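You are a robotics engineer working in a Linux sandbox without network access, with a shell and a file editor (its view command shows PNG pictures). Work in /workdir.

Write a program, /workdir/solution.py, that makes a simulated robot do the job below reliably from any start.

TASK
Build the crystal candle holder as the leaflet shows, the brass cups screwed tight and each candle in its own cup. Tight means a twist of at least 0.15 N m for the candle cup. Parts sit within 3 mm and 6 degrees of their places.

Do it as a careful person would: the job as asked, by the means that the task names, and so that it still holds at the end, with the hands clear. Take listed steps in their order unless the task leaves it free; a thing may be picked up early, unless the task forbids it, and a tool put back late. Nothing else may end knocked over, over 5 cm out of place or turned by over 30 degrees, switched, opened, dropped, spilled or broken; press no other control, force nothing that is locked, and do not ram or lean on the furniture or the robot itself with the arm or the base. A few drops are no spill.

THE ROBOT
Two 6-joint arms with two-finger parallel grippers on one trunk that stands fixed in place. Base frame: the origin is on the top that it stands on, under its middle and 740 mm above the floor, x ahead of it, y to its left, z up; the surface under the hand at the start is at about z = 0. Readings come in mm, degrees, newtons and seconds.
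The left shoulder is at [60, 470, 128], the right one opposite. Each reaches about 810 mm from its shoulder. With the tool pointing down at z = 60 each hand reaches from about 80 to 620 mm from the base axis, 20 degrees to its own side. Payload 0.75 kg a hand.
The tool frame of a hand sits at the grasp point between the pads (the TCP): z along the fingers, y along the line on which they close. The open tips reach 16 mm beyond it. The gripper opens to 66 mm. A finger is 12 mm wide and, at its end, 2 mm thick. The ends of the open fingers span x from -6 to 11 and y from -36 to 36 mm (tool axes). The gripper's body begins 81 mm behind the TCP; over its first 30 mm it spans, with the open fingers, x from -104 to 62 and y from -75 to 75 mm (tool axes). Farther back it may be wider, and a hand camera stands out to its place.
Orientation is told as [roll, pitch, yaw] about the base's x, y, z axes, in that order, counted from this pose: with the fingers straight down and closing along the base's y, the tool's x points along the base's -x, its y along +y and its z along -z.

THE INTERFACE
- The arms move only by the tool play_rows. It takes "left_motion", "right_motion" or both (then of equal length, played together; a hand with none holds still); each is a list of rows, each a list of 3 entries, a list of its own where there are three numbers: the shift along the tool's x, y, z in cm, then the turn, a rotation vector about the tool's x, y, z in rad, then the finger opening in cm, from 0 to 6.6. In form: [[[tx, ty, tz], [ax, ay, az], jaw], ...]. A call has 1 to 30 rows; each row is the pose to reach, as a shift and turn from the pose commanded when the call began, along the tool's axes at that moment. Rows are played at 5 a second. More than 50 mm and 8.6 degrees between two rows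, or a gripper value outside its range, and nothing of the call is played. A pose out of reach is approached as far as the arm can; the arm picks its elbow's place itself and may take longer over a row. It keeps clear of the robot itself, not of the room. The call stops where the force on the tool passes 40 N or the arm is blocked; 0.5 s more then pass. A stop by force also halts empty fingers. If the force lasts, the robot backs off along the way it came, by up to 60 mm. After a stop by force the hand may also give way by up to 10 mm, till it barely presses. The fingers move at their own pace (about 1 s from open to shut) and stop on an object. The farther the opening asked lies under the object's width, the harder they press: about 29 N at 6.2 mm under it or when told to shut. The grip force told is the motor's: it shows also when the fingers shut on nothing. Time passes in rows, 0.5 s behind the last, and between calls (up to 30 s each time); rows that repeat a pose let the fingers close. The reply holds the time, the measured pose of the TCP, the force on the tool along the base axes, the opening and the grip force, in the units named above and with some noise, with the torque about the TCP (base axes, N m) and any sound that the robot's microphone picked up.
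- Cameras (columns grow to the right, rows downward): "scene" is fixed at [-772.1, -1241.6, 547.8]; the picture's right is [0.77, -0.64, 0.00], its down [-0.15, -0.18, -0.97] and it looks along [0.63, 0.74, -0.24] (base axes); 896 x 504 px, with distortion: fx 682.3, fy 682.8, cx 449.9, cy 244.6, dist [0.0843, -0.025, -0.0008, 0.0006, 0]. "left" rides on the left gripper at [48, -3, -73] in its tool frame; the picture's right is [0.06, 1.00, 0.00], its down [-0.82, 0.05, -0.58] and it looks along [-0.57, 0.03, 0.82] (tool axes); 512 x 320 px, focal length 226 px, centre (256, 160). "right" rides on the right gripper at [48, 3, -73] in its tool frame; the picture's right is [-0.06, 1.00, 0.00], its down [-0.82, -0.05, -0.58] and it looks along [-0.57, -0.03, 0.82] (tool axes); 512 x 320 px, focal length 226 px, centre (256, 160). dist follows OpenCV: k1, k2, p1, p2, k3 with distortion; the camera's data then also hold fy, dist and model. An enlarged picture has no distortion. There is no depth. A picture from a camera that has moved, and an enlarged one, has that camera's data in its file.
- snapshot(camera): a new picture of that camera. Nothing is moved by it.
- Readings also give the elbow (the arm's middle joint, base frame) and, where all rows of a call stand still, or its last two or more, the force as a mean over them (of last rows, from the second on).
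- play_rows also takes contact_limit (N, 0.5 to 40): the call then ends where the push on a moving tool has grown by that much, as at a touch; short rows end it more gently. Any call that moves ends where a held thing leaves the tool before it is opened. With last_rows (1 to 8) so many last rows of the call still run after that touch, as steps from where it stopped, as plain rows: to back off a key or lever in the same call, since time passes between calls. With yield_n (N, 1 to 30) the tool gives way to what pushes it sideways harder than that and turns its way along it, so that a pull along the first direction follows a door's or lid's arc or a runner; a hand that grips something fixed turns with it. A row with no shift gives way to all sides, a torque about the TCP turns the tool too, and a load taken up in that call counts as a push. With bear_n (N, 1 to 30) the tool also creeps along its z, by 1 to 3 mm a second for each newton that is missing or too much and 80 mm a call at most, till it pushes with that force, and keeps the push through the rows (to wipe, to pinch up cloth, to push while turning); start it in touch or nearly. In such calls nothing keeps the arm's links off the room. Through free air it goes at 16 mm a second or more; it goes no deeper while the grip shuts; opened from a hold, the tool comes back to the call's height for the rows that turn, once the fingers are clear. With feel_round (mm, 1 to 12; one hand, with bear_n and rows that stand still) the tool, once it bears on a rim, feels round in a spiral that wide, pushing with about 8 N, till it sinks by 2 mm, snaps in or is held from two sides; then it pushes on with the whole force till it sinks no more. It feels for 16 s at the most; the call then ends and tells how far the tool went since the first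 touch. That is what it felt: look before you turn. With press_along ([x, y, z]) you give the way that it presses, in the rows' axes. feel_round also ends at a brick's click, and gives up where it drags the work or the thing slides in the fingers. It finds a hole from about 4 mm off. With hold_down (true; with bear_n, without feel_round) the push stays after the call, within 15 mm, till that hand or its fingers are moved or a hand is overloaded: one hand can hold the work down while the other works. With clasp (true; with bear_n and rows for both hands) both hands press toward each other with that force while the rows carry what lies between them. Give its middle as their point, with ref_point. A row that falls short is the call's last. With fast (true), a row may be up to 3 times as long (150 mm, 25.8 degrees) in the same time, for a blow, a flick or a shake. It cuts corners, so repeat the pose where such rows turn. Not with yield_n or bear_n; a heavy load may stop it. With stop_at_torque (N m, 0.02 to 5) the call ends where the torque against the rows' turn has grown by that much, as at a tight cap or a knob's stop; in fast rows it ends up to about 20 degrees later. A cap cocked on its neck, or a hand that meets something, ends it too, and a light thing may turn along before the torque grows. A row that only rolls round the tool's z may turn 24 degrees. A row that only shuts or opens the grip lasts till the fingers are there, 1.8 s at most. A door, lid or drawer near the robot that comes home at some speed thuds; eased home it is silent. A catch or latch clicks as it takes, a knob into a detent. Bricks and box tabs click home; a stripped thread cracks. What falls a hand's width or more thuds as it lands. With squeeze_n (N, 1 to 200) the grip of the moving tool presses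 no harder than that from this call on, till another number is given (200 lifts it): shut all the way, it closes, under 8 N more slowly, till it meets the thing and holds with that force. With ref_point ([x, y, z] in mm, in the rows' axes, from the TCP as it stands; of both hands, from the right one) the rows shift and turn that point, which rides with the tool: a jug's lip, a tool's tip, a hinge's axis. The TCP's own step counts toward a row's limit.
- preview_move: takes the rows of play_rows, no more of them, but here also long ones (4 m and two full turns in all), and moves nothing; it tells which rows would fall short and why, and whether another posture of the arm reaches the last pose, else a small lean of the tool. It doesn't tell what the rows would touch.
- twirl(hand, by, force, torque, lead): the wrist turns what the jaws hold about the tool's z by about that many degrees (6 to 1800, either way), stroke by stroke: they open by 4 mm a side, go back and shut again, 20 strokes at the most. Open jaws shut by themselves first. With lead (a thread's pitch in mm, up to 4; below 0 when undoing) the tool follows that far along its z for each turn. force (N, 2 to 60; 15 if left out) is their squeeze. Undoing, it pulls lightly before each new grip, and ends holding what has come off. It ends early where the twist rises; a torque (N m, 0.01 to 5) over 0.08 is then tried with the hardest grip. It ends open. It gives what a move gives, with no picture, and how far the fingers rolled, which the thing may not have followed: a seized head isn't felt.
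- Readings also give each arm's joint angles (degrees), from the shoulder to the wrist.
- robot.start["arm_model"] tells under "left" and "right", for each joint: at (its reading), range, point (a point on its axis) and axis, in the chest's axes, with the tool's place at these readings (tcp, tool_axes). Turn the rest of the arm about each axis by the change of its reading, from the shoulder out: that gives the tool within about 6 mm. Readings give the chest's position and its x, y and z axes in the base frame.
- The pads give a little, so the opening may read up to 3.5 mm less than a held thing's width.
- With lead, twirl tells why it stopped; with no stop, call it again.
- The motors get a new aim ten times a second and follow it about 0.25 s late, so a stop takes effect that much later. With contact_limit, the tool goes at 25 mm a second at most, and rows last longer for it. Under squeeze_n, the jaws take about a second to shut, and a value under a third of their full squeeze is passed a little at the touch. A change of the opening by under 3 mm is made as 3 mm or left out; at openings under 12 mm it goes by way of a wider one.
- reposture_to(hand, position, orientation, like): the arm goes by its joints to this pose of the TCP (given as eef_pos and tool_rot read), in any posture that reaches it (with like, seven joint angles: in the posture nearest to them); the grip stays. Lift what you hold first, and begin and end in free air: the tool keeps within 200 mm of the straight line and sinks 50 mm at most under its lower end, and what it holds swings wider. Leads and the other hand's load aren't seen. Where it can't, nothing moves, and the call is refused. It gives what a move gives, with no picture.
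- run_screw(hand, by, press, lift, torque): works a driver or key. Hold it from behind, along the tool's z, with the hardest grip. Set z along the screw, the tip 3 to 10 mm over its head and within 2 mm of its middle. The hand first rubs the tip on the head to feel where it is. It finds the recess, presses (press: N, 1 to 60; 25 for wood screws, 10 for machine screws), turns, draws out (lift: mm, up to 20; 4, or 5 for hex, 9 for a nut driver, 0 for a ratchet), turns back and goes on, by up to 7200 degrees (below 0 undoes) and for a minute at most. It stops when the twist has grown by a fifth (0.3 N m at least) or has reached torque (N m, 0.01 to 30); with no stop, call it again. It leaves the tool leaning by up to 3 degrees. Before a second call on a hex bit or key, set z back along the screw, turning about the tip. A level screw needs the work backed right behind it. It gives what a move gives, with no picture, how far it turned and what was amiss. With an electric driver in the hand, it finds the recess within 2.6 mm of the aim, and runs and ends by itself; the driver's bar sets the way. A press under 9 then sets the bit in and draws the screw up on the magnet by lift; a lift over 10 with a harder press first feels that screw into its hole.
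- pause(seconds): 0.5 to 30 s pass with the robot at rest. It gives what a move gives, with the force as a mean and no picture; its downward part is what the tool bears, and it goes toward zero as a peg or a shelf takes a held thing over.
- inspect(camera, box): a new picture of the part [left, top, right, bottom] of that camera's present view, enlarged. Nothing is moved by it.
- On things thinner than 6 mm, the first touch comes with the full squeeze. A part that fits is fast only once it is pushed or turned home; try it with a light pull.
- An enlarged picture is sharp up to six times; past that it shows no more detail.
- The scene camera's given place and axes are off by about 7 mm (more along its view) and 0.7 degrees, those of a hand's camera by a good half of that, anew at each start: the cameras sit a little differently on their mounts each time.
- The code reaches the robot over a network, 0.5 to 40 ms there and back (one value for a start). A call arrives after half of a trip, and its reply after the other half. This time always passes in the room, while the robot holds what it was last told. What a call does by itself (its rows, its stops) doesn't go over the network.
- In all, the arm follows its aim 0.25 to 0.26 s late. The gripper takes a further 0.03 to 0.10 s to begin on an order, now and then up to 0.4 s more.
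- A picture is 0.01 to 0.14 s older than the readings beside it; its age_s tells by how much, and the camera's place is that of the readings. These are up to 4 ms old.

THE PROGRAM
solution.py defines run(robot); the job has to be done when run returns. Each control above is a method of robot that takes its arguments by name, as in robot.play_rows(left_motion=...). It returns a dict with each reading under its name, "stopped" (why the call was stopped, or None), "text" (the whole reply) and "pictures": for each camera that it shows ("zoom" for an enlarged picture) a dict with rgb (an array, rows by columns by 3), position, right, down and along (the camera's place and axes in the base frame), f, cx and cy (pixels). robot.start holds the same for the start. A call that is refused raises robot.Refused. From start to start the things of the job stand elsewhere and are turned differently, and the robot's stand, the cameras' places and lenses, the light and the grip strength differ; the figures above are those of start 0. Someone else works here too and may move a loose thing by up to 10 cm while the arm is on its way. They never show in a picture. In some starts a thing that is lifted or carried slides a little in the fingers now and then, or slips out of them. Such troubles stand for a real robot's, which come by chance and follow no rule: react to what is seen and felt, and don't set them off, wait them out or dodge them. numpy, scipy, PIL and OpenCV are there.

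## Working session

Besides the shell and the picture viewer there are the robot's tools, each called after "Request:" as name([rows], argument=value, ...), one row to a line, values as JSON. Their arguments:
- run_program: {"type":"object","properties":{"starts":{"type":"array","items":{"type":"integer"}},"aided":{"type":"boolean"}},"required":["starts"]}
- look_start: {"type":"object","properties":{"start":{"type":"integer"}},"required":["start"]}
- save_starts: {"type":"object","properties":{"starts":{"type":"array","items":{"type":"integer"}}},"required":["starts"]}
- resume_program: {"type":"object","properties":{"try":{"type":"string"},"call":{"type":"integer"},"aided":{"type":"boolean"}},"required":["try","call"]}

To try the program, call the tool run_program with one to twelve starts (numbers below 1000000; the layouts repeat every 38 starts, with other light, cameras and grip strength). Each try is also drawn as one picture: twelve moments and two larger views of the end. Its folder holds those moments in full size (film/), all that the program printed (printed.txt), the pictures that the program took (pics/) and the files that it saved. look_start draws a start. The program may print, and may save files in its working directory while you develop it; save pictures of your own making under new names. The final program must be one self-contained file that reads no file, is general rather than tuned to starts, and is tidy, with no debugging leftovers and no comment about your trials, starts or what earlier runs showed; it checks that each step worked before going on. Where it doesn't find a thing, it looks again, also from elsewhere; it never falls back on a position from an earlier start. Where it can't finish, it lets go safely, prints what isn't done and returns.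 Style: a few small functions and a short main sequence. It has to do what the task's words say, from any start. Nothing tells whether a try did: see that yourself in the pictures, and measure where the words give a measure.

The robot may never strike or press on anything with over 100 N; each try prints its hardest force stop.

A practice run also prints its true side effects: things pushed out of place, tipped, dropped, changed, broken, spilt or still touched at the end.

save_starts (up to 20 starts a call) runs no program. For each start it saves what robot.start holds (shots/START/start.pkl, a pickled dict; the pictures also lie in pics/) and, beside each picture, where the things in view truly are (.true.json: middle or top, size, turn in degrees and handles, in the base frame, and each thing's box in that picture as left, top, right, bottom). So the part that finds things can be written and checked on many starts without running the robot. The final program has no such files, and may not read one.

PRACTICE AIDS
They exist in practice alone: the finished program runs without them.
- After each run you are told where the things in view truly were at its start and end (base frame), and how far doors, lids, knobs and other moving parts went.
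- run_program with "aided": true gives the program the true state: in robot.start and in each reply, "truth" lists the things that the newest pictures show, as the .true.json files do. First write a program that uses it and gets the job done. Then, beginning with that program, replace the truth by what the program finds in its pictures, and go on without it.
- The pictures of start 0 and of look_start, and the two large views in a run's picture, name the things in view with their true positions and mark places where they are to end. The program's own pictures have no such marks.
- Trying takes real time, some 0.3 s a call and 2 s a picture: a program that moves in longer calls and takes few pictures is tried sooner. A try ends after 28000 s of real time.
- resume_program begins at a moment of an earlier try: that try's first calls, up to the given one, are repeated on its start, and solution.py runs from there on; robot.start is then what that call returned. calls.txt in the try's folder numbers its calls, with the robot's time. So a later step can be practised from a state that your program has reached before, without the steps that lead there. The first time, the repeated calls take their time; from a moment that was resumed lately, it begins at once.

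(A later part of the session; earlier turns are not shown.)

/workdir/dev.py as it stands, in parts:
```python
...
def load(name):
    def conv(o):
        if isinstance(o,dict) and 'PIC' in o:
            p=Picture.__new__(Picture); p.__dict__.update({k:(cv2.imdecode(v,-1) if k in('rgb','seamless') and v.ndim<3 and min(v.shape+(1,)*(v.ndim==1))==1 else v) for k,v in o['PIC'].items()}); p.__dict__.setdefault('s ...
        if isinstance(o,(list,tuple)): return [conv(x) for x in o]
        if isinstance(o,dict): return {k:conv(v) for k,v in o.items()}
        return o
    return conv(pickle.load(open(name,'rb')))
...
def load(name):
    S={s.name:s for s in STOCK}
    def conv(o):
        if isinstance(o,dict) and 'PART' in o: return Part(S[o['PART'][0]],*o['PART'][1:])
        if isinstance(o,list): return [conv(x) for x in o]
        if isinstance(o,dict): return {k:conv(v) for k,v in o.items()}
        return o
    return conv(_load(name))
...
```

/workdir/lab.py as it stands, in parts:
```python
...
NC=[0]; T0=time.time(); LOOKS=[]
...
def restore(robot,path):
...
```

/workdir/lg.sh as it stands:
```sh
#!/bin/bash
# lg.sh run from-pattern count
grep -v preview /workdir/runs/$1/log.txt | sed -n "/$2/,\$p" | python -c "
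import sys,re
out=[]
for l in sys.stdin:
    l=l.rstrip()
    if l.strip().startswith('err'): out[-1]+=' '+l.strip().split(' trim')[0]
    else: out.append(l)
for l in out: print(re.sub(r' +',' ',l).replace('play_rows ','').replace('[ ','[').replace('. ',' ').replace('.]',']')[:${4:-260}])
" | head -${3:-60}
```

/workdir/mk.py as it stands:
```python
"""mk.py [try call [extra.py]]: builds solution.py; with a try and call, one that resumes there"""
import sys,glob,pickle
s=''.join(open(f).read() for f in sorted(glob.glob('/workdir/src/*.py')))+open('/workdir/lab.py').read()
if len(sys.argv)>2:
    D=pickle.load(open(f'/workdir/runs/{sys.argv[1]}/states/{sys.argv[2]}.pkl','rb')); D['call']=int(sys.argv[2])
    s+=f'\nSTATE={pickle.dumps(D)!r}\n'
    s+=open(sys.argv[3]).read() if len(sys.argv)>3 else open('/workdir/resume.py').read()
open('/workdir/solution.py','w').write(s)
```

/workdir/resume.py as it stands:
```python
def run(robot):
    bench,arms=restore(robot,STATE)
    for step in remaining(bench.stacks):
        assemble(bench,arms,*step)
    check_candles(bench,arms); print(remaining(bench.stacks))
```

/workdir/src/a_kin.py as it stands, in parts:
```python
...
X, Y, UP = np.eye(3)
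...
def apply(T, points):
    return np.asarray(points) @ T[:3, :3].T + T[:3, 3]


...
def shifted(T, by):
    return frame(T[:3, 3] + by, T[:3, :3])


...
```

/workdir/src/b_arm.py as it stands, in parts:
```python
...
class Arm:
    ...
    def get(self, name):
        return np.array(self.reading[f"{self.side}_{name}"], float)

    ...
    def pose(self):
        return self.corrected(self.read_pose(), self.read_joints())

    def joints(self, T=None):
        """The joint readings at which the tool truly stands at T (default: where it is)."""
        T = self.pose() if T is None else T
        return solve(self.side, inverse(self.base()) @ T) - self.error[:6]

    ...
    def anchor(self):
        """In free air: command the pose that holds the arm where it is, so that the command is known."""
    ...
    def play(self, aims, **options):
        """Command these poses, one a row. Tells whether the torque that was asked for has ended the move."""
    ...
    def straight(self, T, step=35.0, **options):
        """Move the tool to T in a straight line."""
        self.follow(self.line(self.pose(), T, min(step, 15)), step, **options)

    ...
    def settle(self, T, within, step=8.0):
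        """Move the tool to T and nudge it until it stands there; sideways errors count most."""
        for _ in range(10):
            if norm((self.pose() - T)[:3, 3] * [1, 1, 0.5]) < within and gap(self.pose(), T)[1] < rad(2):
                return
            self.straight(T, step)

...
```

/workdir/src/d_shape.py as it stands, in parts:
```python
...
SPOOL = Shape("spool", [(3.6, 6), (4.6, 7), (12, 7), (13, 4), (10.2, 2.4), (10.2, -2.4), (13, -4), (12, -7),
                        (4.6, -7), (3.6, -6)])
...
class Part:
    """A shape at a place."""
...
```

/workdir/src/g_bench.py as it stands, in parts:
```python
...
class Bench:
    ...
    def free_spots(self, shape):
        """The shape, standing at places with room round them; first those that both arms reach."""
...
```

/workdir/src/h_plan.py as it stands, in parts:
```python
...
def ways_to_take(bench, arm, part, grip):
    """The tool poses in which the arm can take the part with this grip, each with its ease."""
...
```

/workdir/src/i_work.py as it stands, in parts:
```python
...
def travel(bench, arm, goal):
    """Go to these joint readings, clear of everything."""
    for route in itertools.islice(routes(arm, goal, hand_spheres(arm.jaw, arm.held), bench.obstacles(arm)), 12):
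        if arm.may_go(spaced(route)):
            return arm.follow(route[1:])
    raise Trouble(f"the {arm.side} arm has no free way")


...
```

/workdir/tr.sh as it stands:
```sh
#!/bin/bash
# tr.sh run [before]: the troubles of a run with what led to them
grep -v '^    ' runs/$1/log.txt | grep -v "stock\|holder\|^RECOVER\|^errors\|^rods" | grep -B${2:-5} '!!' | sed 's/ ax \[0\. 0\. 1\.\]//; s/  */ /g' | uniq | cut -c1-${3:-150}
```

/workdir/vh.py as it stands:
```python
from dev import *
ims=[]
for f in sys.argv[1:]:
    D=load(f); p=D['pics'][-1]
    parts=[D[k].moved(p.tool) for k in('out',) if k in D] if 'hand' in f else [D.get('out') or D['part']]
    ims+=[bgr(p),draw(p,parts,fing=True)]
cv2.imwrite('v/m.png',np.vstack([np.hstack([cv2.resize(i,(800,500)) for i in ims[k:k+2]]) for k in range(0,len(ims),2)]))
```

```bash
cd /workdir && for s in 79 31; do echo "=== $s"; ./tr.sh 028_start$s 4 | head -32;  grep "stock cup" runs/028_start$s/log.txt | head -8; done; echo == 40;  ./tr.sh 028_start40 4
```

```text
=== 79
 seat spool [251.6 26.4 140.1] ax [0.02 0.02 1. ] s 0.39 off [-0.28 -0.61 0.63]
STEP ball tall call 420 real 459
 plan 0.99 left ball [126.6 333.7 28. ] s 0.33 slant 15 -> [251.9 27. 165.5]
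 locate ball [125.9 334.2 27.2] s 0.45 moved [-0.71 0.43 -0.8 ]
 !! locate: 
 !! take: 
 plan 0.84 left ball [125.8 334.1 27. ] ax [0.19 0.38 0.91] s 0.43 slant 35 -> [251.9 27. 165.5]
 !! locate: 
 !! take: 
--
 seat cup [251.8 127.6 160.4] ax [-0.02 0. 1. ] s 0.46 off [-0.08 0.59 2.86]
 tighten True
 seat cup [251.2 127.2 158. ] ax [0. 0.01 1. ] s 0.51 off [-0.69 0.23 0.49]
STEP cup tall call 825 real 1286
 !! choose: no cup is within reach
 seat cup [255.1 27.2 205.9] ax [-0.03 0.03 1. ] s 0.03 off [ 3.28 0.56 -5.38]
 !! choose: no cup is within reach
 seat cup [253.3 26.6 204.4] ax [-0.09 0.05 1. ] s 0.05 off [ 1.59 -0.01 -6.85]
 plan 0.34 right cup [ 140.7 -318.2 14.8] ax [1. 0.01 0. ] s 0.20 slant 55 -> [251.7 26.7 213. ]
 !! locate: 
 !! take: 
 !! choose: no cup is within reach
 seat cup [250.1 25.3 213.8] ax [-0.04 -0.03 1. ] s 0.03 off [-1.62 -1.31 2.55]
 !! choose: no cup is within reach
 seat cup [252. 26.4 205.6] ax [-0.02 0.08 1. ] s 0.03 off [ 0.31 -0.14 -5.68]
 !! choose: no cup is within reach
 seat cup [251. 26.6 212.5] ax [-0.02 0.01 1. ] s 0.03 off [-0.72 -0.15 1.3 ]
 !! choose: no cup is within reach
 seat cup [254. 26.2 214.4] ax [-0.04 -0.01 1. ] s 0.05 off [ 2.26 -0.32 3.17]
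 !! assemble: the cup could not be put on the tall rod
  stock cup [ 286.6 -232.    26. ] ax [0. 0. 1.] s 0.47
  stock cup [   7.1 -120.9   17.2] ax [0. 0. 1.] s 0.46
  stock cup [ 144.7 -315.4   14.9] ax [-0.07 -1.    0.  ] s 0.32
  stock cup [ 144.8 -315.4   15.2] ax [-0.06 -1.    0.  ] s 0.33
  stock cup [ 140.7 -318.2   14.8] ax [1.   0.01 0.  ] s 0.20
  stock cup [ 144.7 -315.5   15. ] ax [-0.06 -1.    0.  ] s 0.32
  stock cup [ 144.8 -315.4   14.9] ax [-0.07 -1.    0.  ] s 0.32
  stock cup [ 144.7 -315.5   15.1] ax [-0.06 -1.    0.  ] s 0.36
=== 31
STEP ball tall call 298 real 308
 plan 0.95 left ball [232.1 454.3 18.9] s 0.25 slant 35 -> [298.2 73.7 113.5]
 locate ball [232.6 455.3 18.7] s 0.46 moved [ 0.51 1.03 -0.12]
 locate ball [232.7 455.4 18.4] s 0.43 moved [ 0.1 0.16 -0.31]
 !! take: the left arm was stopped: out of reach
--
 seat cup [297.7 -26.6 107. ] ax [-0. 0. 1.] s 0.51 off [-0.37 0.14 1.5 ]
STEP cup medium call 851 real 976
 plan 0.43 right cup [ 213.9 -202.5 25.7] s 0.42 slant 55 -> [298.4 173.3 161. ]
 locate cup [ 211.8 -201.5 24.6] s 0.50 moved [-2.07 0.95 -1.05]
 !! locate: a cup is not where it was seen
 !! take: a cup is not where it was seen
--
 seat cup [298.3 173.7 158.8] ax [-0. 0. 1.] s 0.50 off [0.02 0.38 1.33]
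 tighten True
 seat cup [299.3 173.4 157.5] ax [-0.01 0. 1. ] s 0.46 off [1. 0.09 0.04]
STEP cup tall call 1102 real 1277
 !! choose: no cup is within reach
 seat cup [298.3 72. 215.3] ax [ 0.07 -0.03 1. ] s 0.04 off [-0.03 -0.98 4.08]
 !! choose: no cup is within reach
 seat cup [301.8 73.7 199.4] ax [0.06 0.1 0.99] s 0.07 off [ 3.45 0.48 -11.84]
 !! choose: no cup is within reach
 seat cup [297.9 72.4 216. ] ax [-0.04 0.01 1. ] s 0.04 off [-0.48 -0.72 4.72]
 !! choose: no cup is within reach
 seat cup [300.3 71.8 204.7] ax [ 0.01 -0.02 1. ] s 0.06 off [ 1.88 -1.41 -6.51]
 !! choose: no cup is within reach
 seat cup [297.9 73.6 211.2] ax [-0.09 0.02 1. ] s 0.03 off [-0.43 0.66 -0.1 ]
 !! choose: no cup is within reach
 seat cup [302. 73.9 205.9] ax [-0.01 -0.04 1. ] s 0.05 off [ 3.61 0.91 -5.31]
 !! assemble: the cup could not be put on the tall rod
  stock cup [ 213.9 -202.4   25.8] ax [0. 0. 1.] s 0.48
  stock cup [ 144.7 -210.4   25.6] ax [0. 0. 1.] s 0.40
  stock cup [ 88.2 -80.2  14.5] ax [-1.    0.07  0.  ] s 0.35
  stock cup [ 144.8 -210.5   25.5] ax [0. 0. 1.] s 0.45
  stock cup [ 213.9 -202.5   25.7] ax [0. 0. 1.] s 0.42
  stock cup [ 88.2 -80.3  14.5] ax [-1.    0.08  0.  ] s 0.31
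  stock cup [ 213.8 -202.7   25.5] ax [0. 0. 1.] s 0.43
  stock cup [ 87.9 -80.   14.3] ax [-1.    0.07  0.  ] s 0.29
== 40
STEP ball medium call 182 real 183
 plan 0.95 left ball [387.4 272.7 27.9] s 0.35 slant 35 -> [349.4 173.9 61.5]
 locate ball [387.5 273.1 28.4] s 0.41 moved [0.07 0.4 0.56]
 locate ball [387.3 273.1 28.2] s 0.43 moved [-0.22 -0.07 -0.19]
 !! take: the left arm was stopped: stopped in row 5 (left hand): the held thing left the tool; the commanded pose is now the measured one
--
 seat ball [349.1 173.4 61.7] ax [0.01 0.02 1. ] s 0.35 off [-0.33 -0.36 0.19]
STEP ball short call 399 real 305
 plan 0.99 left ball [403.3 308.2 31.2] ax [-0.23 0.79 0.57] s 0.36 slant 15 -> [349.7 -26.3 61.5]
 locate ball [403.3 308. 30.7] ax [-0.39 0.74 0.55] s 0.50 moved [-0.02 -0.17 -0.58]
 !! locate: 
 !! take: 
--
STEP spool tall call 434 real 338
 plan 0.37 left spool [275.3 339.9 16.4] s 0.46 slant 35 -> [349.6 73.7 87.5]
 locate spool [275.1 339.8 15.7] s 0.65 moved [-0.12 -0.08 -0.66]
 locate spool [275.1 339.2 15.2] s 0.62 moved [-0.06 -0.55 -0.55]
 !! take: the left arm was stopped: stopped in row 1 (left hand): the force on the tool passed its limit at 41 N (the readings are from after the stop
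--
 in hand spool [0.8 0. 9.9] ax [-0.03 0.02 -1. ] s 0.46 moved [ 0.15 0.02 -0.85] [ 0.85 1.35 -0. ] world spool [349.9 172.6 177.4] ax [0. 0.03 1. ] s 
 seat spool [350.5 173.4 88.3] ax [-0.02 -0.01 1. ] s 0.42 off [0.97 0.08 0.77]
STEP ball tall call 692 real 515
 plan 0.95 left ball [403.4 307.9 31.3] ax [0.08 0.84 0.54] s 0.37 slant 35 -> [349.7 73.3 113.5]
 !! locate: 
 !! take: 
--
 in hand spool [ 1.7 0.2 11.6] ax [-0.25 0. -0.97] s 0.50 moved [ 0.58 0.18 -0.38] [ 0.12 -0.39 -0.03] world spool [346.6 73.5 224.9] ax [-0. 0.01 1. 
 seat spool [348.5 73.3 141.1] ax [ 0.01 -0. 1. ] s 0.44 off [-1.15 0.05 1.61]
STEP ball tall call 784 real 636
 plan 0.91 left ball [403.4 307.9 31.5] ax [-0.05 0.98 -0.19] s 0.48 slant 55 -> [349.7 73.3 165.5]
 !! locate: 
 !! take: 
--
STEP dish tall call 818 real 681
 plan 0.71 left dish [115.6 -67.5 6.9] s 0.44 slant 0 -> [349.7 73.3 191.5]
 locate dish [116.2 -67.8 7.3] s 0.66 moved [ 0.6 -0.28 0.43]
 locate dish [116.2 -67.8 7.3] s 0.66 moved [-0. 0.02 0.02]
 !! put: the left arm was stopped: stopped in row 1 (left hand): the held thing left the tool; the commanded pose is now the measured one
--
 locate cup [ 234. -128.7 25.9] s 0.50 moved [-0.37 -0.36 -0.01]
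 locate cup [ 233.9 -128.3 26. ] s 0.40 moved [-0.09 0.36 0.09]
 in hand cup [ 7.9 0.6 21.7] ax [-0.2 -0. -0.98] s 0.23 moved [6.07 0.56 8.32] [-0.2 -3.47 0.05] world cup [353.1 -29.2 126.2] ax [ 0.05 -0.03 1. ] s 
FEEL
 !! put: the cup does not go on
```

```bash
cd /workdir && ./lg.sh 028_start51 "STEP spool tall call 243" 22 150 2>/dev/null | tail -14 | grep -v "pause\|repos"; ./lg.sh 028_start40 "STEP spool tall call 434" 22 150 2>/dev/null | tail -14| grep -v "pause\|repos"; echo; ./lg.sh 028_start42 "STEP spool tall call 363" 18 330 2>/dev/null | tail -8| grep -v "pause\|repos";  ./lg.sh 028_start31 "STEP ball tall call 298" 20 330 2>/dev/null | tail -9| grep -v "pause\|repos"; echo; grep "plan\|STEP\|RECOV" runs/028_start22/log.txt | sed -n '/STEP dish/,$p' | sed 's/ ax \[0\. 0\. 1\.\]//; s/  */ /g'
```

```text
 #252 t232 l r3 p[104.9 148.1 38.7] q[-103 2 136 53 44 -116] F[-0.2 -0.6 2.1] M[0.09 -0.03 0.02] w39.6 err [-1.7 -0.5 1 ]
 locate spool [123.8 138.6 6.5] ax [0 0 1] s 0.53 moved [0.29 -0.13 -0.36]
 #254 t234 l r4 p[117.1 141.4 19 ] q[-100 6 137 58 40 -119] F[-4.7 5.7 9.4] M[0.27 -0.04 0.15] w39.9 err [-2.3 0.1 2.2]
 #255 t234 l r1 p[117 141.2 18.9] q[-100 6 137 58 40 -119] F[-8.7 11.2 18.6] M[0.5 -0.04 0.37] w40.2 err [-2.4 0 2.1]
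 #256 t235 l r1 p[117.1 141 19 ] q[-100 6 137 58 40 -120] F[-9.1 12.7 21.2] M[0.61 -0.08 0.39] w40.5 err [-2.3 -0.3 2.2]
 #257 t236 l r1 p[117.1 141 18.9] q[-100 6 137 58 40 -120] F[-9 14.1 23 ] M[0.62 -0.01 0.32] w40.5 err [-2.3 -0.3 2.1]
 #258 t237 l r1 p[117.1 141 18.9] q[-100 6 137 58 40 -120] F[-7.6 16.3 26.1] M[0.41 0.1 0.12] w40.5 err [-2.3 -0.3 2.1]
 #259 t237 l r1 p[117.1 141 18.9] q[-100 6 137 58 40 -120] F[-7.8 16.4 26.1] M[0.34 0.01 0.23] w40.2 err [-2.3 -0.3 2.1]
 #260 t238 l r1 p[116.7 140 19.1] q[-100 6 136 58 40 -119] F[-6.8 17.3 26.2] M[-0.13 0.3 -0.07] w38.4 err [-2.6 -1.3 2.3]
 #261 t239 l r1 p[116.8 140 19.1] q[-100 6 136 58 40 -119] F[-7.6 18.9 30.1] M[-0.16 0.45 -0.46] w38.1 err [-2.6 -1.3 2.3]
 #262 t240 l r1 p[116.2 139.2 19.1] q[-100 6 136 59 40 -120] F[-6.6 12.1 26.7] M[0.41 -0.03 -0.03] w40.2 err [-3.2 -2 2.3]
 #263 t240 l r1 p[116.2 139.2 19.1] q[-100 6 136 59 40 -120] F[-7.2 12.8 30.5] M[0.42 -0.08 0.11] w40.2 err [-3.2 -2 2.3]
 #264 t241 l {'squeeze_n': 200} r1 p[116.8 138.8 18.9] q[-100 6 136 59 40 -120] F[0.3 -1.5 0.4] M[0.07 -0.01 0.01] w30.9 ['stops so far: 1, the hardes
 #442 t363 l r3 p[275.7 360.3 46.7] q[1 -8 146 -45 53 121] F[0.2 0.9 0.8] M[-0.01 0.02 0 ] w39.8 err [0.5 1 0.1]
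 locate spool [275.1 339.2 15.2] ax [0 0 1] s 0.62 moved [-0.06 -0.55 -0.55]
 #444 t365 l r4 p[275.6 346.2 27.4] q[-3 -4 148 -50 48 124] F[-3.6 9.7 17.2] M[0.15 0.48 -0.23] w40.5 err [0.5 1.8 1.8]
 #445 t366 l r1 p[275.7 346.2 27.2] q[-3 -4 148 -50 47 124] F[-4.4 15.8 25.1] M[0.26 0.78 -0.44] w40.8 err [0.6 1.8 1.7]
 #446 t366 l r1 p[275.7 346.1 27.2] q[-3 -4 148 -51 47 125] F[-6.7 17 27.7] M[0.27 0.84 -0.45] w41.0 err [0.6 1.7 1.6]
 #447 t367 l r1 p[275.8 346.2 27.1] q[-3 -4 148 -51 47 125] F[-9 16.6 32 ] M[0.37 0.81 -0.5 ] w41.0 err [0.7 1.8 1.5]
 #448 t368 l r1 p[275.7 346.2 27.1] q[-3 -4 148 -51 47 125] F[-7.3 14.5 28.2] M[0.29 0.65 -0.41] w40.8 err [0.6 1.8 1.5]
 #449 t368 l r1 p[275.8 346.2 27.1] q[-3 -4 148 -51 48 125] F[-9.8 15.5 32.2] M[0.37 0.67 -0.48] w40.8 err [0.8 1.8 1.6]
 #450 t369 l r1 p[275.8 346.2 27.5] q[-2 -4 148 -51 48 125] F[-1.8 2.5 5.1] M[0.1 -0.01 -0.03] w40.5 ['stops so far: 1, the hardest at 41 N', 'stopped
 !! take: the left arm was stopped: stopped in row 1 (left hand): the force on the tool passed its limit at 41 N (the readings are from after the stop
RECOVER

 #373 t380 l r4 p[179.7 424.4 18 ] q[-19 -2 145 -0 67 -4] F[0.9 -0.6 2.2] M[-0.01 0.06 0.02] w39.6 err [0.8 1.5 0.2]
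 #374 t381 l r1 p[179 422.7 17.4] q[-20 -2 145 -0 67 -4] F[0.7 0.4 2 ] M[0.02 0.03 -0.09] w39.6 err [0.1 -0.3 -0.3]
 #375 t382 l {'squeeze_n': 200} r1 p[178.2 423.1 17 ] q[-20 -2 145 -0 67 -4] F[1.4 1.4 6.5] M[-0.06 -0.09 -0.01] w23.8
 #376 t384 l r4 p[176.6 423.4 38.1] q[-20 -6 144 -0 72 -4] F[-0.3 0.6 -11.5] M[-0.09 -0.17 0 ] w23.8 ["left hand out of reach, approached as far as the arm can: row 3 (row 3: the arm would meet the robot's body; short by 4.0 mm and 0.0 degrees)"]
 !! take: the left arm was stopped: out of reach
RECOVER
 #309 t308 l r4 p[232.7 450.3 25.5] q[-37 -4 148 27 61 -146] F[-0.4 -0.7 1.5] M[0.02 0.04 0.02] w59.1 ["left hand out of reach, approached as far as the arm can: row 4 (row 4: the arm would meet the robot's body; short by 4.0 mm and 0.0 degrees)"]
 !! take: the left arm was stopped: out of reach
RECOVER

STEP dish tall call 617 real 524
 plan 0.71 right dish [ 305.7 -231.3 16.1] s 0.39 slant 35 -> [403.6 75.1 191.5]
STEP dish medium call 660 real 583
 plan 0.67 right dish [ 453.7 -130.3 16.3] s 0.46 slant 0 -> [160. 0. 7.]
 plan 0.65 right dish [160.6 0.4 7.5] ax [-0. 0. 1.] s 0.65 slant 0 -> [ 120. -110. 7.]
 plan 0.65 right dish [ 120.4 -109.7 7. ] ax [-0. 0. 1.] s 0.67 slant 0 -> [160. 0. 7.]
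 plan 0.64 right dish [160.4 -0.4 7.3] ax [-0. 0. 1.] s 0.65 slant 0 -> [ 120. -110. 7.]
 plan 0.68 right dish [ 120.9 -108.7 7.4] ax [-0. 0. 1.] s 0.64 slant 0 -> [160. 0. 7.]
RECOVER
 plan 0.80 left dish [159. 0.4 7.2] s 0.45 slant 15 -> [403.5 175.2 139.5]
STEP dish short call 1085 real 901
 plan 0.82 right dish [ 576.3 -208.1 6.9] s 0.45 slant 15 -> [403.7 -24.8 87.5]
STEP cup short call 1115 real 933
 plan 0.99 right cup [ 338.6 -149.3 26.2] s 0.50 slant 15 -> [403.7 -24.8 109. ]
STEP cup medium call 1221 real 1246
 plan 0.98 right cup [ 241.5 -206. 26.3] s 0.49 slant 15 -> [160. 0. 17.]
 plan 0.98 right cup [159.2 0.8 18.2] ax [0.01 0. 1. ] s 0.49 slant 15 -> [140. -90. 17.]
 plan 0.98 right cup [140. -89.7 17.4] ax [ 0. -0. 1.] s 0.51 slant 15 -> [160. 0. 17.]
 plan 0.98 right cup [160.4 1.2 18. ] ax [ 0. -0. 1.] s 0.50 slant 15 -> [140. -90. 17.]
 plan 0.98 right cup [139.7 -90.5 17.6] ax [ 0. -0. 1.] s 0.52 slant 15 -> [160. 0. 17.]
RECOVER
 plan 0.99 left cup [159.5 0.9 17. ] s 0.48 slant 15 -> [403.4 174.9 161. ]
STEP cup tall call 1739 real 1615
 plan 0.93 right cup [ 421.3 -230.2 26.3] s 0.47 slant 45 -> [403.4 74.9 213. ]
STEP candle short call 1866 real 1815
 plan 0.99 right candle [273.5 37.6 59.3] s 0.49 slant 15 -> [403.4 -25.1 148.5]
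STEP candle medium call 1903 real 1839
 plan 0.99 left candle [273.5 -7.4 59.1] s 0.46 slant 15 -> [403.4 174.9 200.5]
STEP candle tall call 1930 real 1859
 plan 0.97 left candle [273.6 -52.5 59.3] s 0.46 slant 25 -> [403.4 74.9 252.5]
RECOVER
```

```bash
cd /workdir && grep -v '^    ' runs/028_start40/log.txt | grep -A8 'the cup does not go on' | cut -c1-170 | grep -v stock; ./lg.sh 028_start40 "STEP cup short" 24 140 2>/dev/null | tail -14; f=$(python - <<'E'
import glob,pickle
print(' '.join([f for f in sorted(glob.glob('runs/028_start40/looks/*hand.pkl')) if pickle.load(open(f,'rb'))['held']['PART'][0]=='cup'][:2]))
E
); python vh.py $f $(ls runs/028_start42/looks/*hand.pkl | tail -3 | head -1)
```

```text
  !! put: the cup does not go on
RECOVER
  in hand cup [ 6.1  0.3 26.3] ax [-0.21 -0.01 -0.98] s 0.47 moved [-1.81 -0.25  4.53] [-0.32  0.22  0.07] world cup [348.7 -26.8 122.5] ax [-0. -0.  1.] s 0.47
  in hand cup [ 6.1  0.3 26.3] ax [-0.21 -0.01 -0.98] s 0.48 moved [-0.05 -0.02  0.08] [-0.1  -0.    0.02] world cup [119.    1.   36.3] ax [ 0.   -0.01  1.  ] s 0.48
  seat cup [121.    0.1  17. ] ax [0.   0.01 1.  ] s 0.51 off [ 0.95  0.09 -0.  ]
  holder [array([349.63, 173.23, 149.56]), array([349.74,  73.23, 201.56]), array([349.85, -26.77,  97.56])]
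  seat cup [352.8 -26.3  96.7] ax [0.03 0.02 1.  ] s 0.03 off [  2.92   0.43 -10.58]
 #1186 t1065 r r4 p[233.5 -129.7 40.2] q[65 7 121 -7 38 22] F[-0.2 1.1 0.9] M[-0.02 0.02 0.01] w43.8 ['stops so far: 1, the hardest at 41 N'
 #1187 t1066 r {'squeeze_n': 200} r1 p[232.6 -129.4 39.4] q[65 7 121 -7 38 22] F[-1.2 0.6 3.1] M[0.05 0.07 0.04] w28.5 ['stops so far: 1, th
 #1188 t1067 r r5 p[232.1 -131.9 71.5] q[65 4 118 -6 45 21] F[0.4 -0.9 -4 ] M[0.07 -0.06 -0.01] w28.5 ['stops so far: 1, the hardest at 41 N
 #1190 t1072 r r20 p[351.5 -27.9 149.2] q[50 39 48 17 96 -103] F[0.2 0.6 0 ] M[0 0.05 0.03] w28.5 ['stops so far: 1, the hardest at 41 N'] e
 in hand cup [7.9 0.6 21.7] ax [-0.2 -0 -0.98] s 0.23 moved [6.07 0.56 8.32] [-0.2 -3.47 0.05] world cup [353.1 -29.2 126.2] ax [0.05 -0.03 
 #1192 t1073 r r2 p[350.9 -25.8 143.1] q[51 39 49 14 94 -102] F[4.9 5.9 2.5] M[0 0.05 0.03] w28.5 ['stops so far: 1, the hardest at 41 N'] e
 #1193 t1074 r r2 p[345.6 -25.4 143.1] q[52 39 49 14 94 -101] F[3 2.9 -0.3] M[0.01 0.04 0.05] w28.5 ['stops so far: 1, the hardest at 41 N']
 #1194 t1075 r r1 p[346.2 -23.6 143 ] q[52 39 49 14 94 -102] F[3.9 6.7 1.1] M[-0.07 -0.01 0 ] w28.5 ['stops so far: 1, the hardest at 41 N']
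 #1195 t1076 r r1 p[345 -25 143.1] q[52 39 49 14 94 -102] F[-1.1 0.2 -2.4] M[0.01 -0.06 -0.04] w28.5 ['stops so far: 1, the hardest at 41 N'
 #1196 t1076 r r1 p[347 -22.9 144 ] q[52 38 49 14 94 -102] F[3.4 4.2 -0.8] M[0.08 0.02 -0.05] w28.5 ['stops so far: 1, the hardest at 41 N']
 #1197 t1077 r r1 p[345.5 -24.6 144.3] q[52 38 49 14 94 -102] F[0.3 1.7 -1.9] M[0.01 0.05 -0.05] w28.5 ['stops so far: 1, the hardest at 41 
 #1198 t1078 r r1 p[346.7 -24.5 144.5] q[52 38 49 14 94 -102] F[3.1 3 0.1] M[-0.06 0.07 0.01] w28.5 ['stops so far: 1, the hardest at 41 N']
 #1199 t1079 r r2 p[347.4 -25.4 139.2] q[52 38 50 14 93 -102] F[2.8 3.6 0.4] M[0 0.06 0.02] w28.5 ['stops so far: 1, the hardest at 41 N'] e
 #1200 t1080 r r2 p[348.3 -26.4 137.8] q[52 38 50 14 93 -102] F[3.9 4.1 4.9] M[-0.15 0.12 0.03] w28.5 ['stops so far: 1, the hardest at 41 N
```

View /workdir/v/m.png

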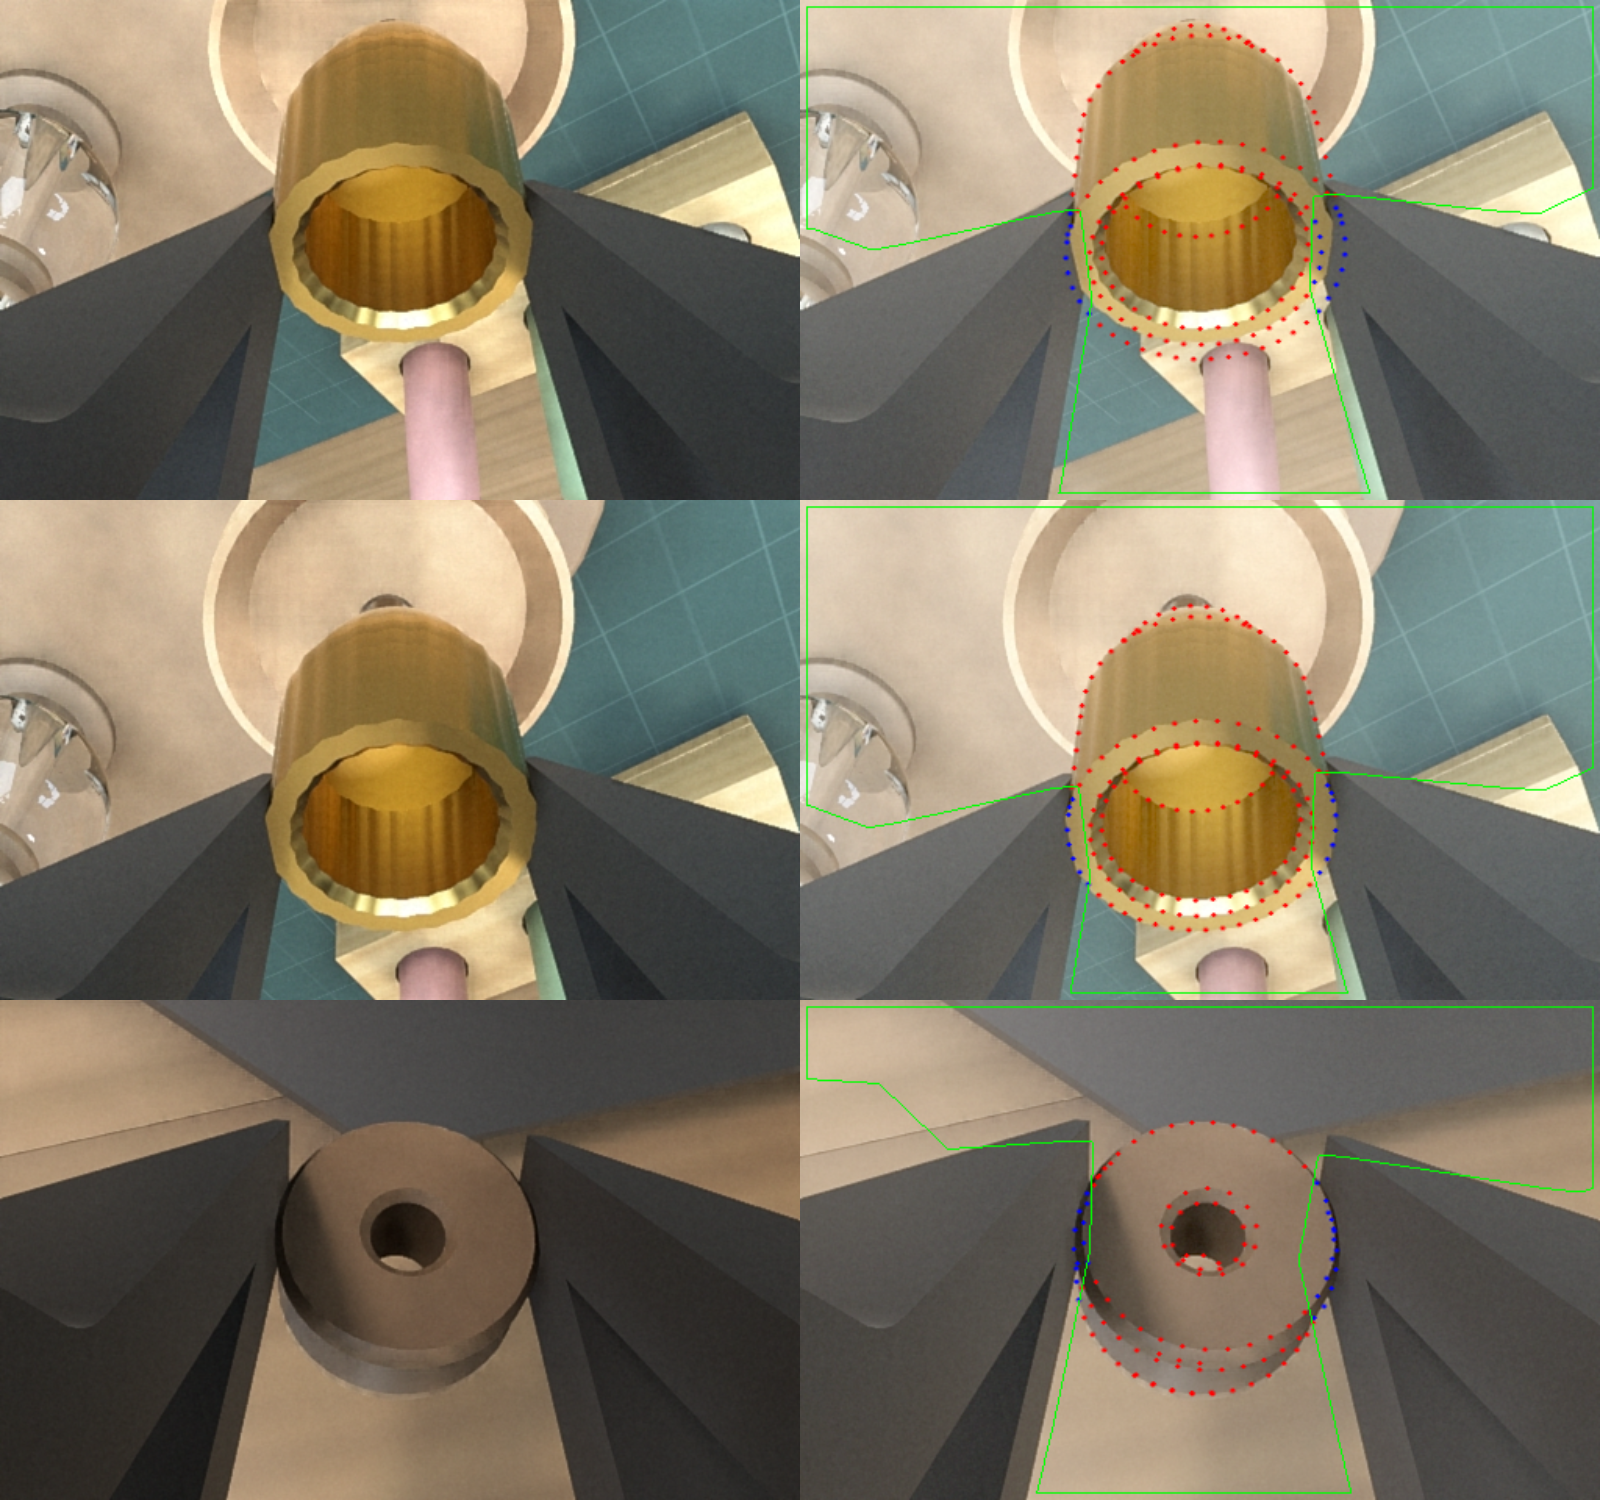

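```bash
cd /workdir && cat > x.py <<'E'
def run(robot):
    bench,arms=restore(robot,STATE); NC[0]=2000
    for arm in arms: arm.anchor()
    arm=arms[1]; arm.jaw=40
    for s in (0,20,35,45,-20,-35):
        best=None
        for spot in bench.free_spots(SPOOL):
            if spot.centre[2]>10: continue
            for e,T in ways_to_take(bench,arm,Part(SPOOL,spot.centre+10*UP),(3,9,s)):
                if best is None or e>best[0]: best=(e,T)
            if best and best[0]>.5: break
        if not best: print(s,'none'); continue
        T=best[1]; travel(bench,arm,arm.joints(shifted(T,20*UP))); arm.settle(T,1); out=[]
        for k in range(40):
            arm.play([shifted(arm.aim,-1.0*UP)]); P=arm.pose(); out.append((round(P[2,3],1),round(arm.get('contact_force')[2])))
            if out[-1][1]>14: break
        tips=apply(P,[[x,y,16] for x in(-6,6,11) for y in(-21,21)])[:,2].round(1)
        print(s,'slant',np.degrees(np.arcsin(-P[2,0])).round(1),'tips',tips,'M',arm.get('wrist_torque'),' '.join(f'{z}:{f}' for z,f in out[-9:]))
        arm.straight(shifted(T,30*UP))
E
python mk.py 019_start38 160 x.py
```

```text
(no output)
```

Request:
resume_program(try="019_start38", call=160)

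```text
start 38: the program ran to its end; ended at 213 s after 140 calls; force stops 0; side effects: none; picture: runs/029_start38/film.png
truly, at the start (base frame, mm): crystal ball middle [378.0, 244.0, 28.0], turned 121.0 degrees; spool spacer middle [167.0, 204.0, 12.0], turned -165.0 degrees; crystal ball middle [91.0, 61.0, 19.0], turned -144.0 degrees; drip dish middle [273.0, -185.0, 16.0], turned -32.0 degrees; green candle middle [220.0, -57.0, 59.0], turned -90.0 degrees; crystal ball middle [236.0, 424.0, 19.0], turned -102.0 degrees; spool spacer middle [207.0, 141.0, 16.0], turned -25.0 degrees; crystal ball middle [109.0, 229.0, 19.0], turned 178.0 degrees; spool spacer middle [363.0, 337.0, 16.0], turned 49.0 degrees; drip dish middle [256.0, -278.0, 16.0], turned 173.0 degrees; cream candle middle [220.0, -102.0, 59.0], turned -90.0 degrees; crystal ball middle [433.0, 376.0, 19.0], turned -125.0 degrees; drip dish middle [359.0, -174.0, 16.0], turned -83.0 degrees; pink candle middle [220.0, -12.0, 59.0], turned -90.0 degrees; candle cup middle [104.0, -140.0, 17.0], turned -51.0 degrees; candle cup middle [343.0, -320.0, 15.0], turned 178.0 degrees
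truly, at the end (base frame, mm): crystal ball middle [378.0, 244.0, 28.0], turned 121.0 degrees; spool spacer middle [167.0, 204.0, 12.0], turned -165.0 degrees; crystal ball middle [91.0, 61.0, 19.0], turned -144.0 degrees; drip dish middle [273.0, -185.0, 16.0], turned -32.0 degrees; green candle middle [220.0, -57.0, 59.0], turned -90.0 degrees; crystal ball middle [236.0, 424.0, 19.0], turned -102.0 degrees; crystal ball middle [109.0, 229.0, 19.0], turned 178.0 degrees; spool spacer middle [363.0, 337.0, 16.0], turned 49.0 degrees; drip dish middle [256.0, -278.0, 16.0], turned 173.0 degrees; cream candle middle [220.0, -102.0, 59.0], turned -90.0 degrees; crystal ball middle [433.0, 376.0, 19.0], turned -125.0 degrees; drip dish middle [359.0, -174.0, 16.0], turned -83.0 degrees; pink candle middle [220.0, -12.0, 59.0], turned -90.0 degrees; candle cup middle [104.0, -140.0, 17.0], turned -51.0 degrees; candle cup middle [343.0, -320.0, 15.0], turned 178.0 degrees; candle cup middle [418.0, -321.0, 15.0], turned 177.0 degrees
0 slant 0.1 tips [1.3 1.6 1.3 1.6 1.3 1.5] M [-0.59 -0.03 -0.06] 18.1:2 17.3:5 17.3:7 17.3:9 17.3:10 17.3:12 17.3:13 17.3:14 17.4:15
20 slant 19.9 tips [6.5 6.3 2.4 2.2 0.7 0.5] M [-0.26  0.37  0.19] 23.0:1 22.1:2 21.1:3 19.4:6 19.4:8 19.4:9 19.4:9 19.4:11 19.4:16
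35 slant 35.8 tips [10.  10.1  3.   3.1  0.1  0.2] M [-0.44 -0.12 -0.15] 23.2:2 21.6:2 20.6:2 19.8:4 19.8:6 19.8:7 19.8:12 19.6:13 19.5:17
45 slant 46.5 tips [12.5 12.9  3.8  4.2  0.2  0.5] M [-0.36 -0.24 -0.25] 22.8:2 20.9:1 19.3:2 19.1:1 19.2:4 19.0:9 19.2:10 19.2:12 19.4:17
-20 slant -20.4 tips [0.2 0.2 4.3 4.3 6.1 6.1] M [-0.18  0.35  0.03] 17.2:7 17.2:8 17.2:10 17.2:11 17.2:12 17.2:13 17.2:14 17.2:14 17.2:16
-35 slant -35.7 tips [-0.7 -0.6  6.3  6.4  9.3  9.3] M [-0.2  -0.09 -0.14] 18.2:2 17.9:1 16.5:2 16.0:3 15.9:7 15.9:8 15.9:13 15.9:12 15.9:15
```

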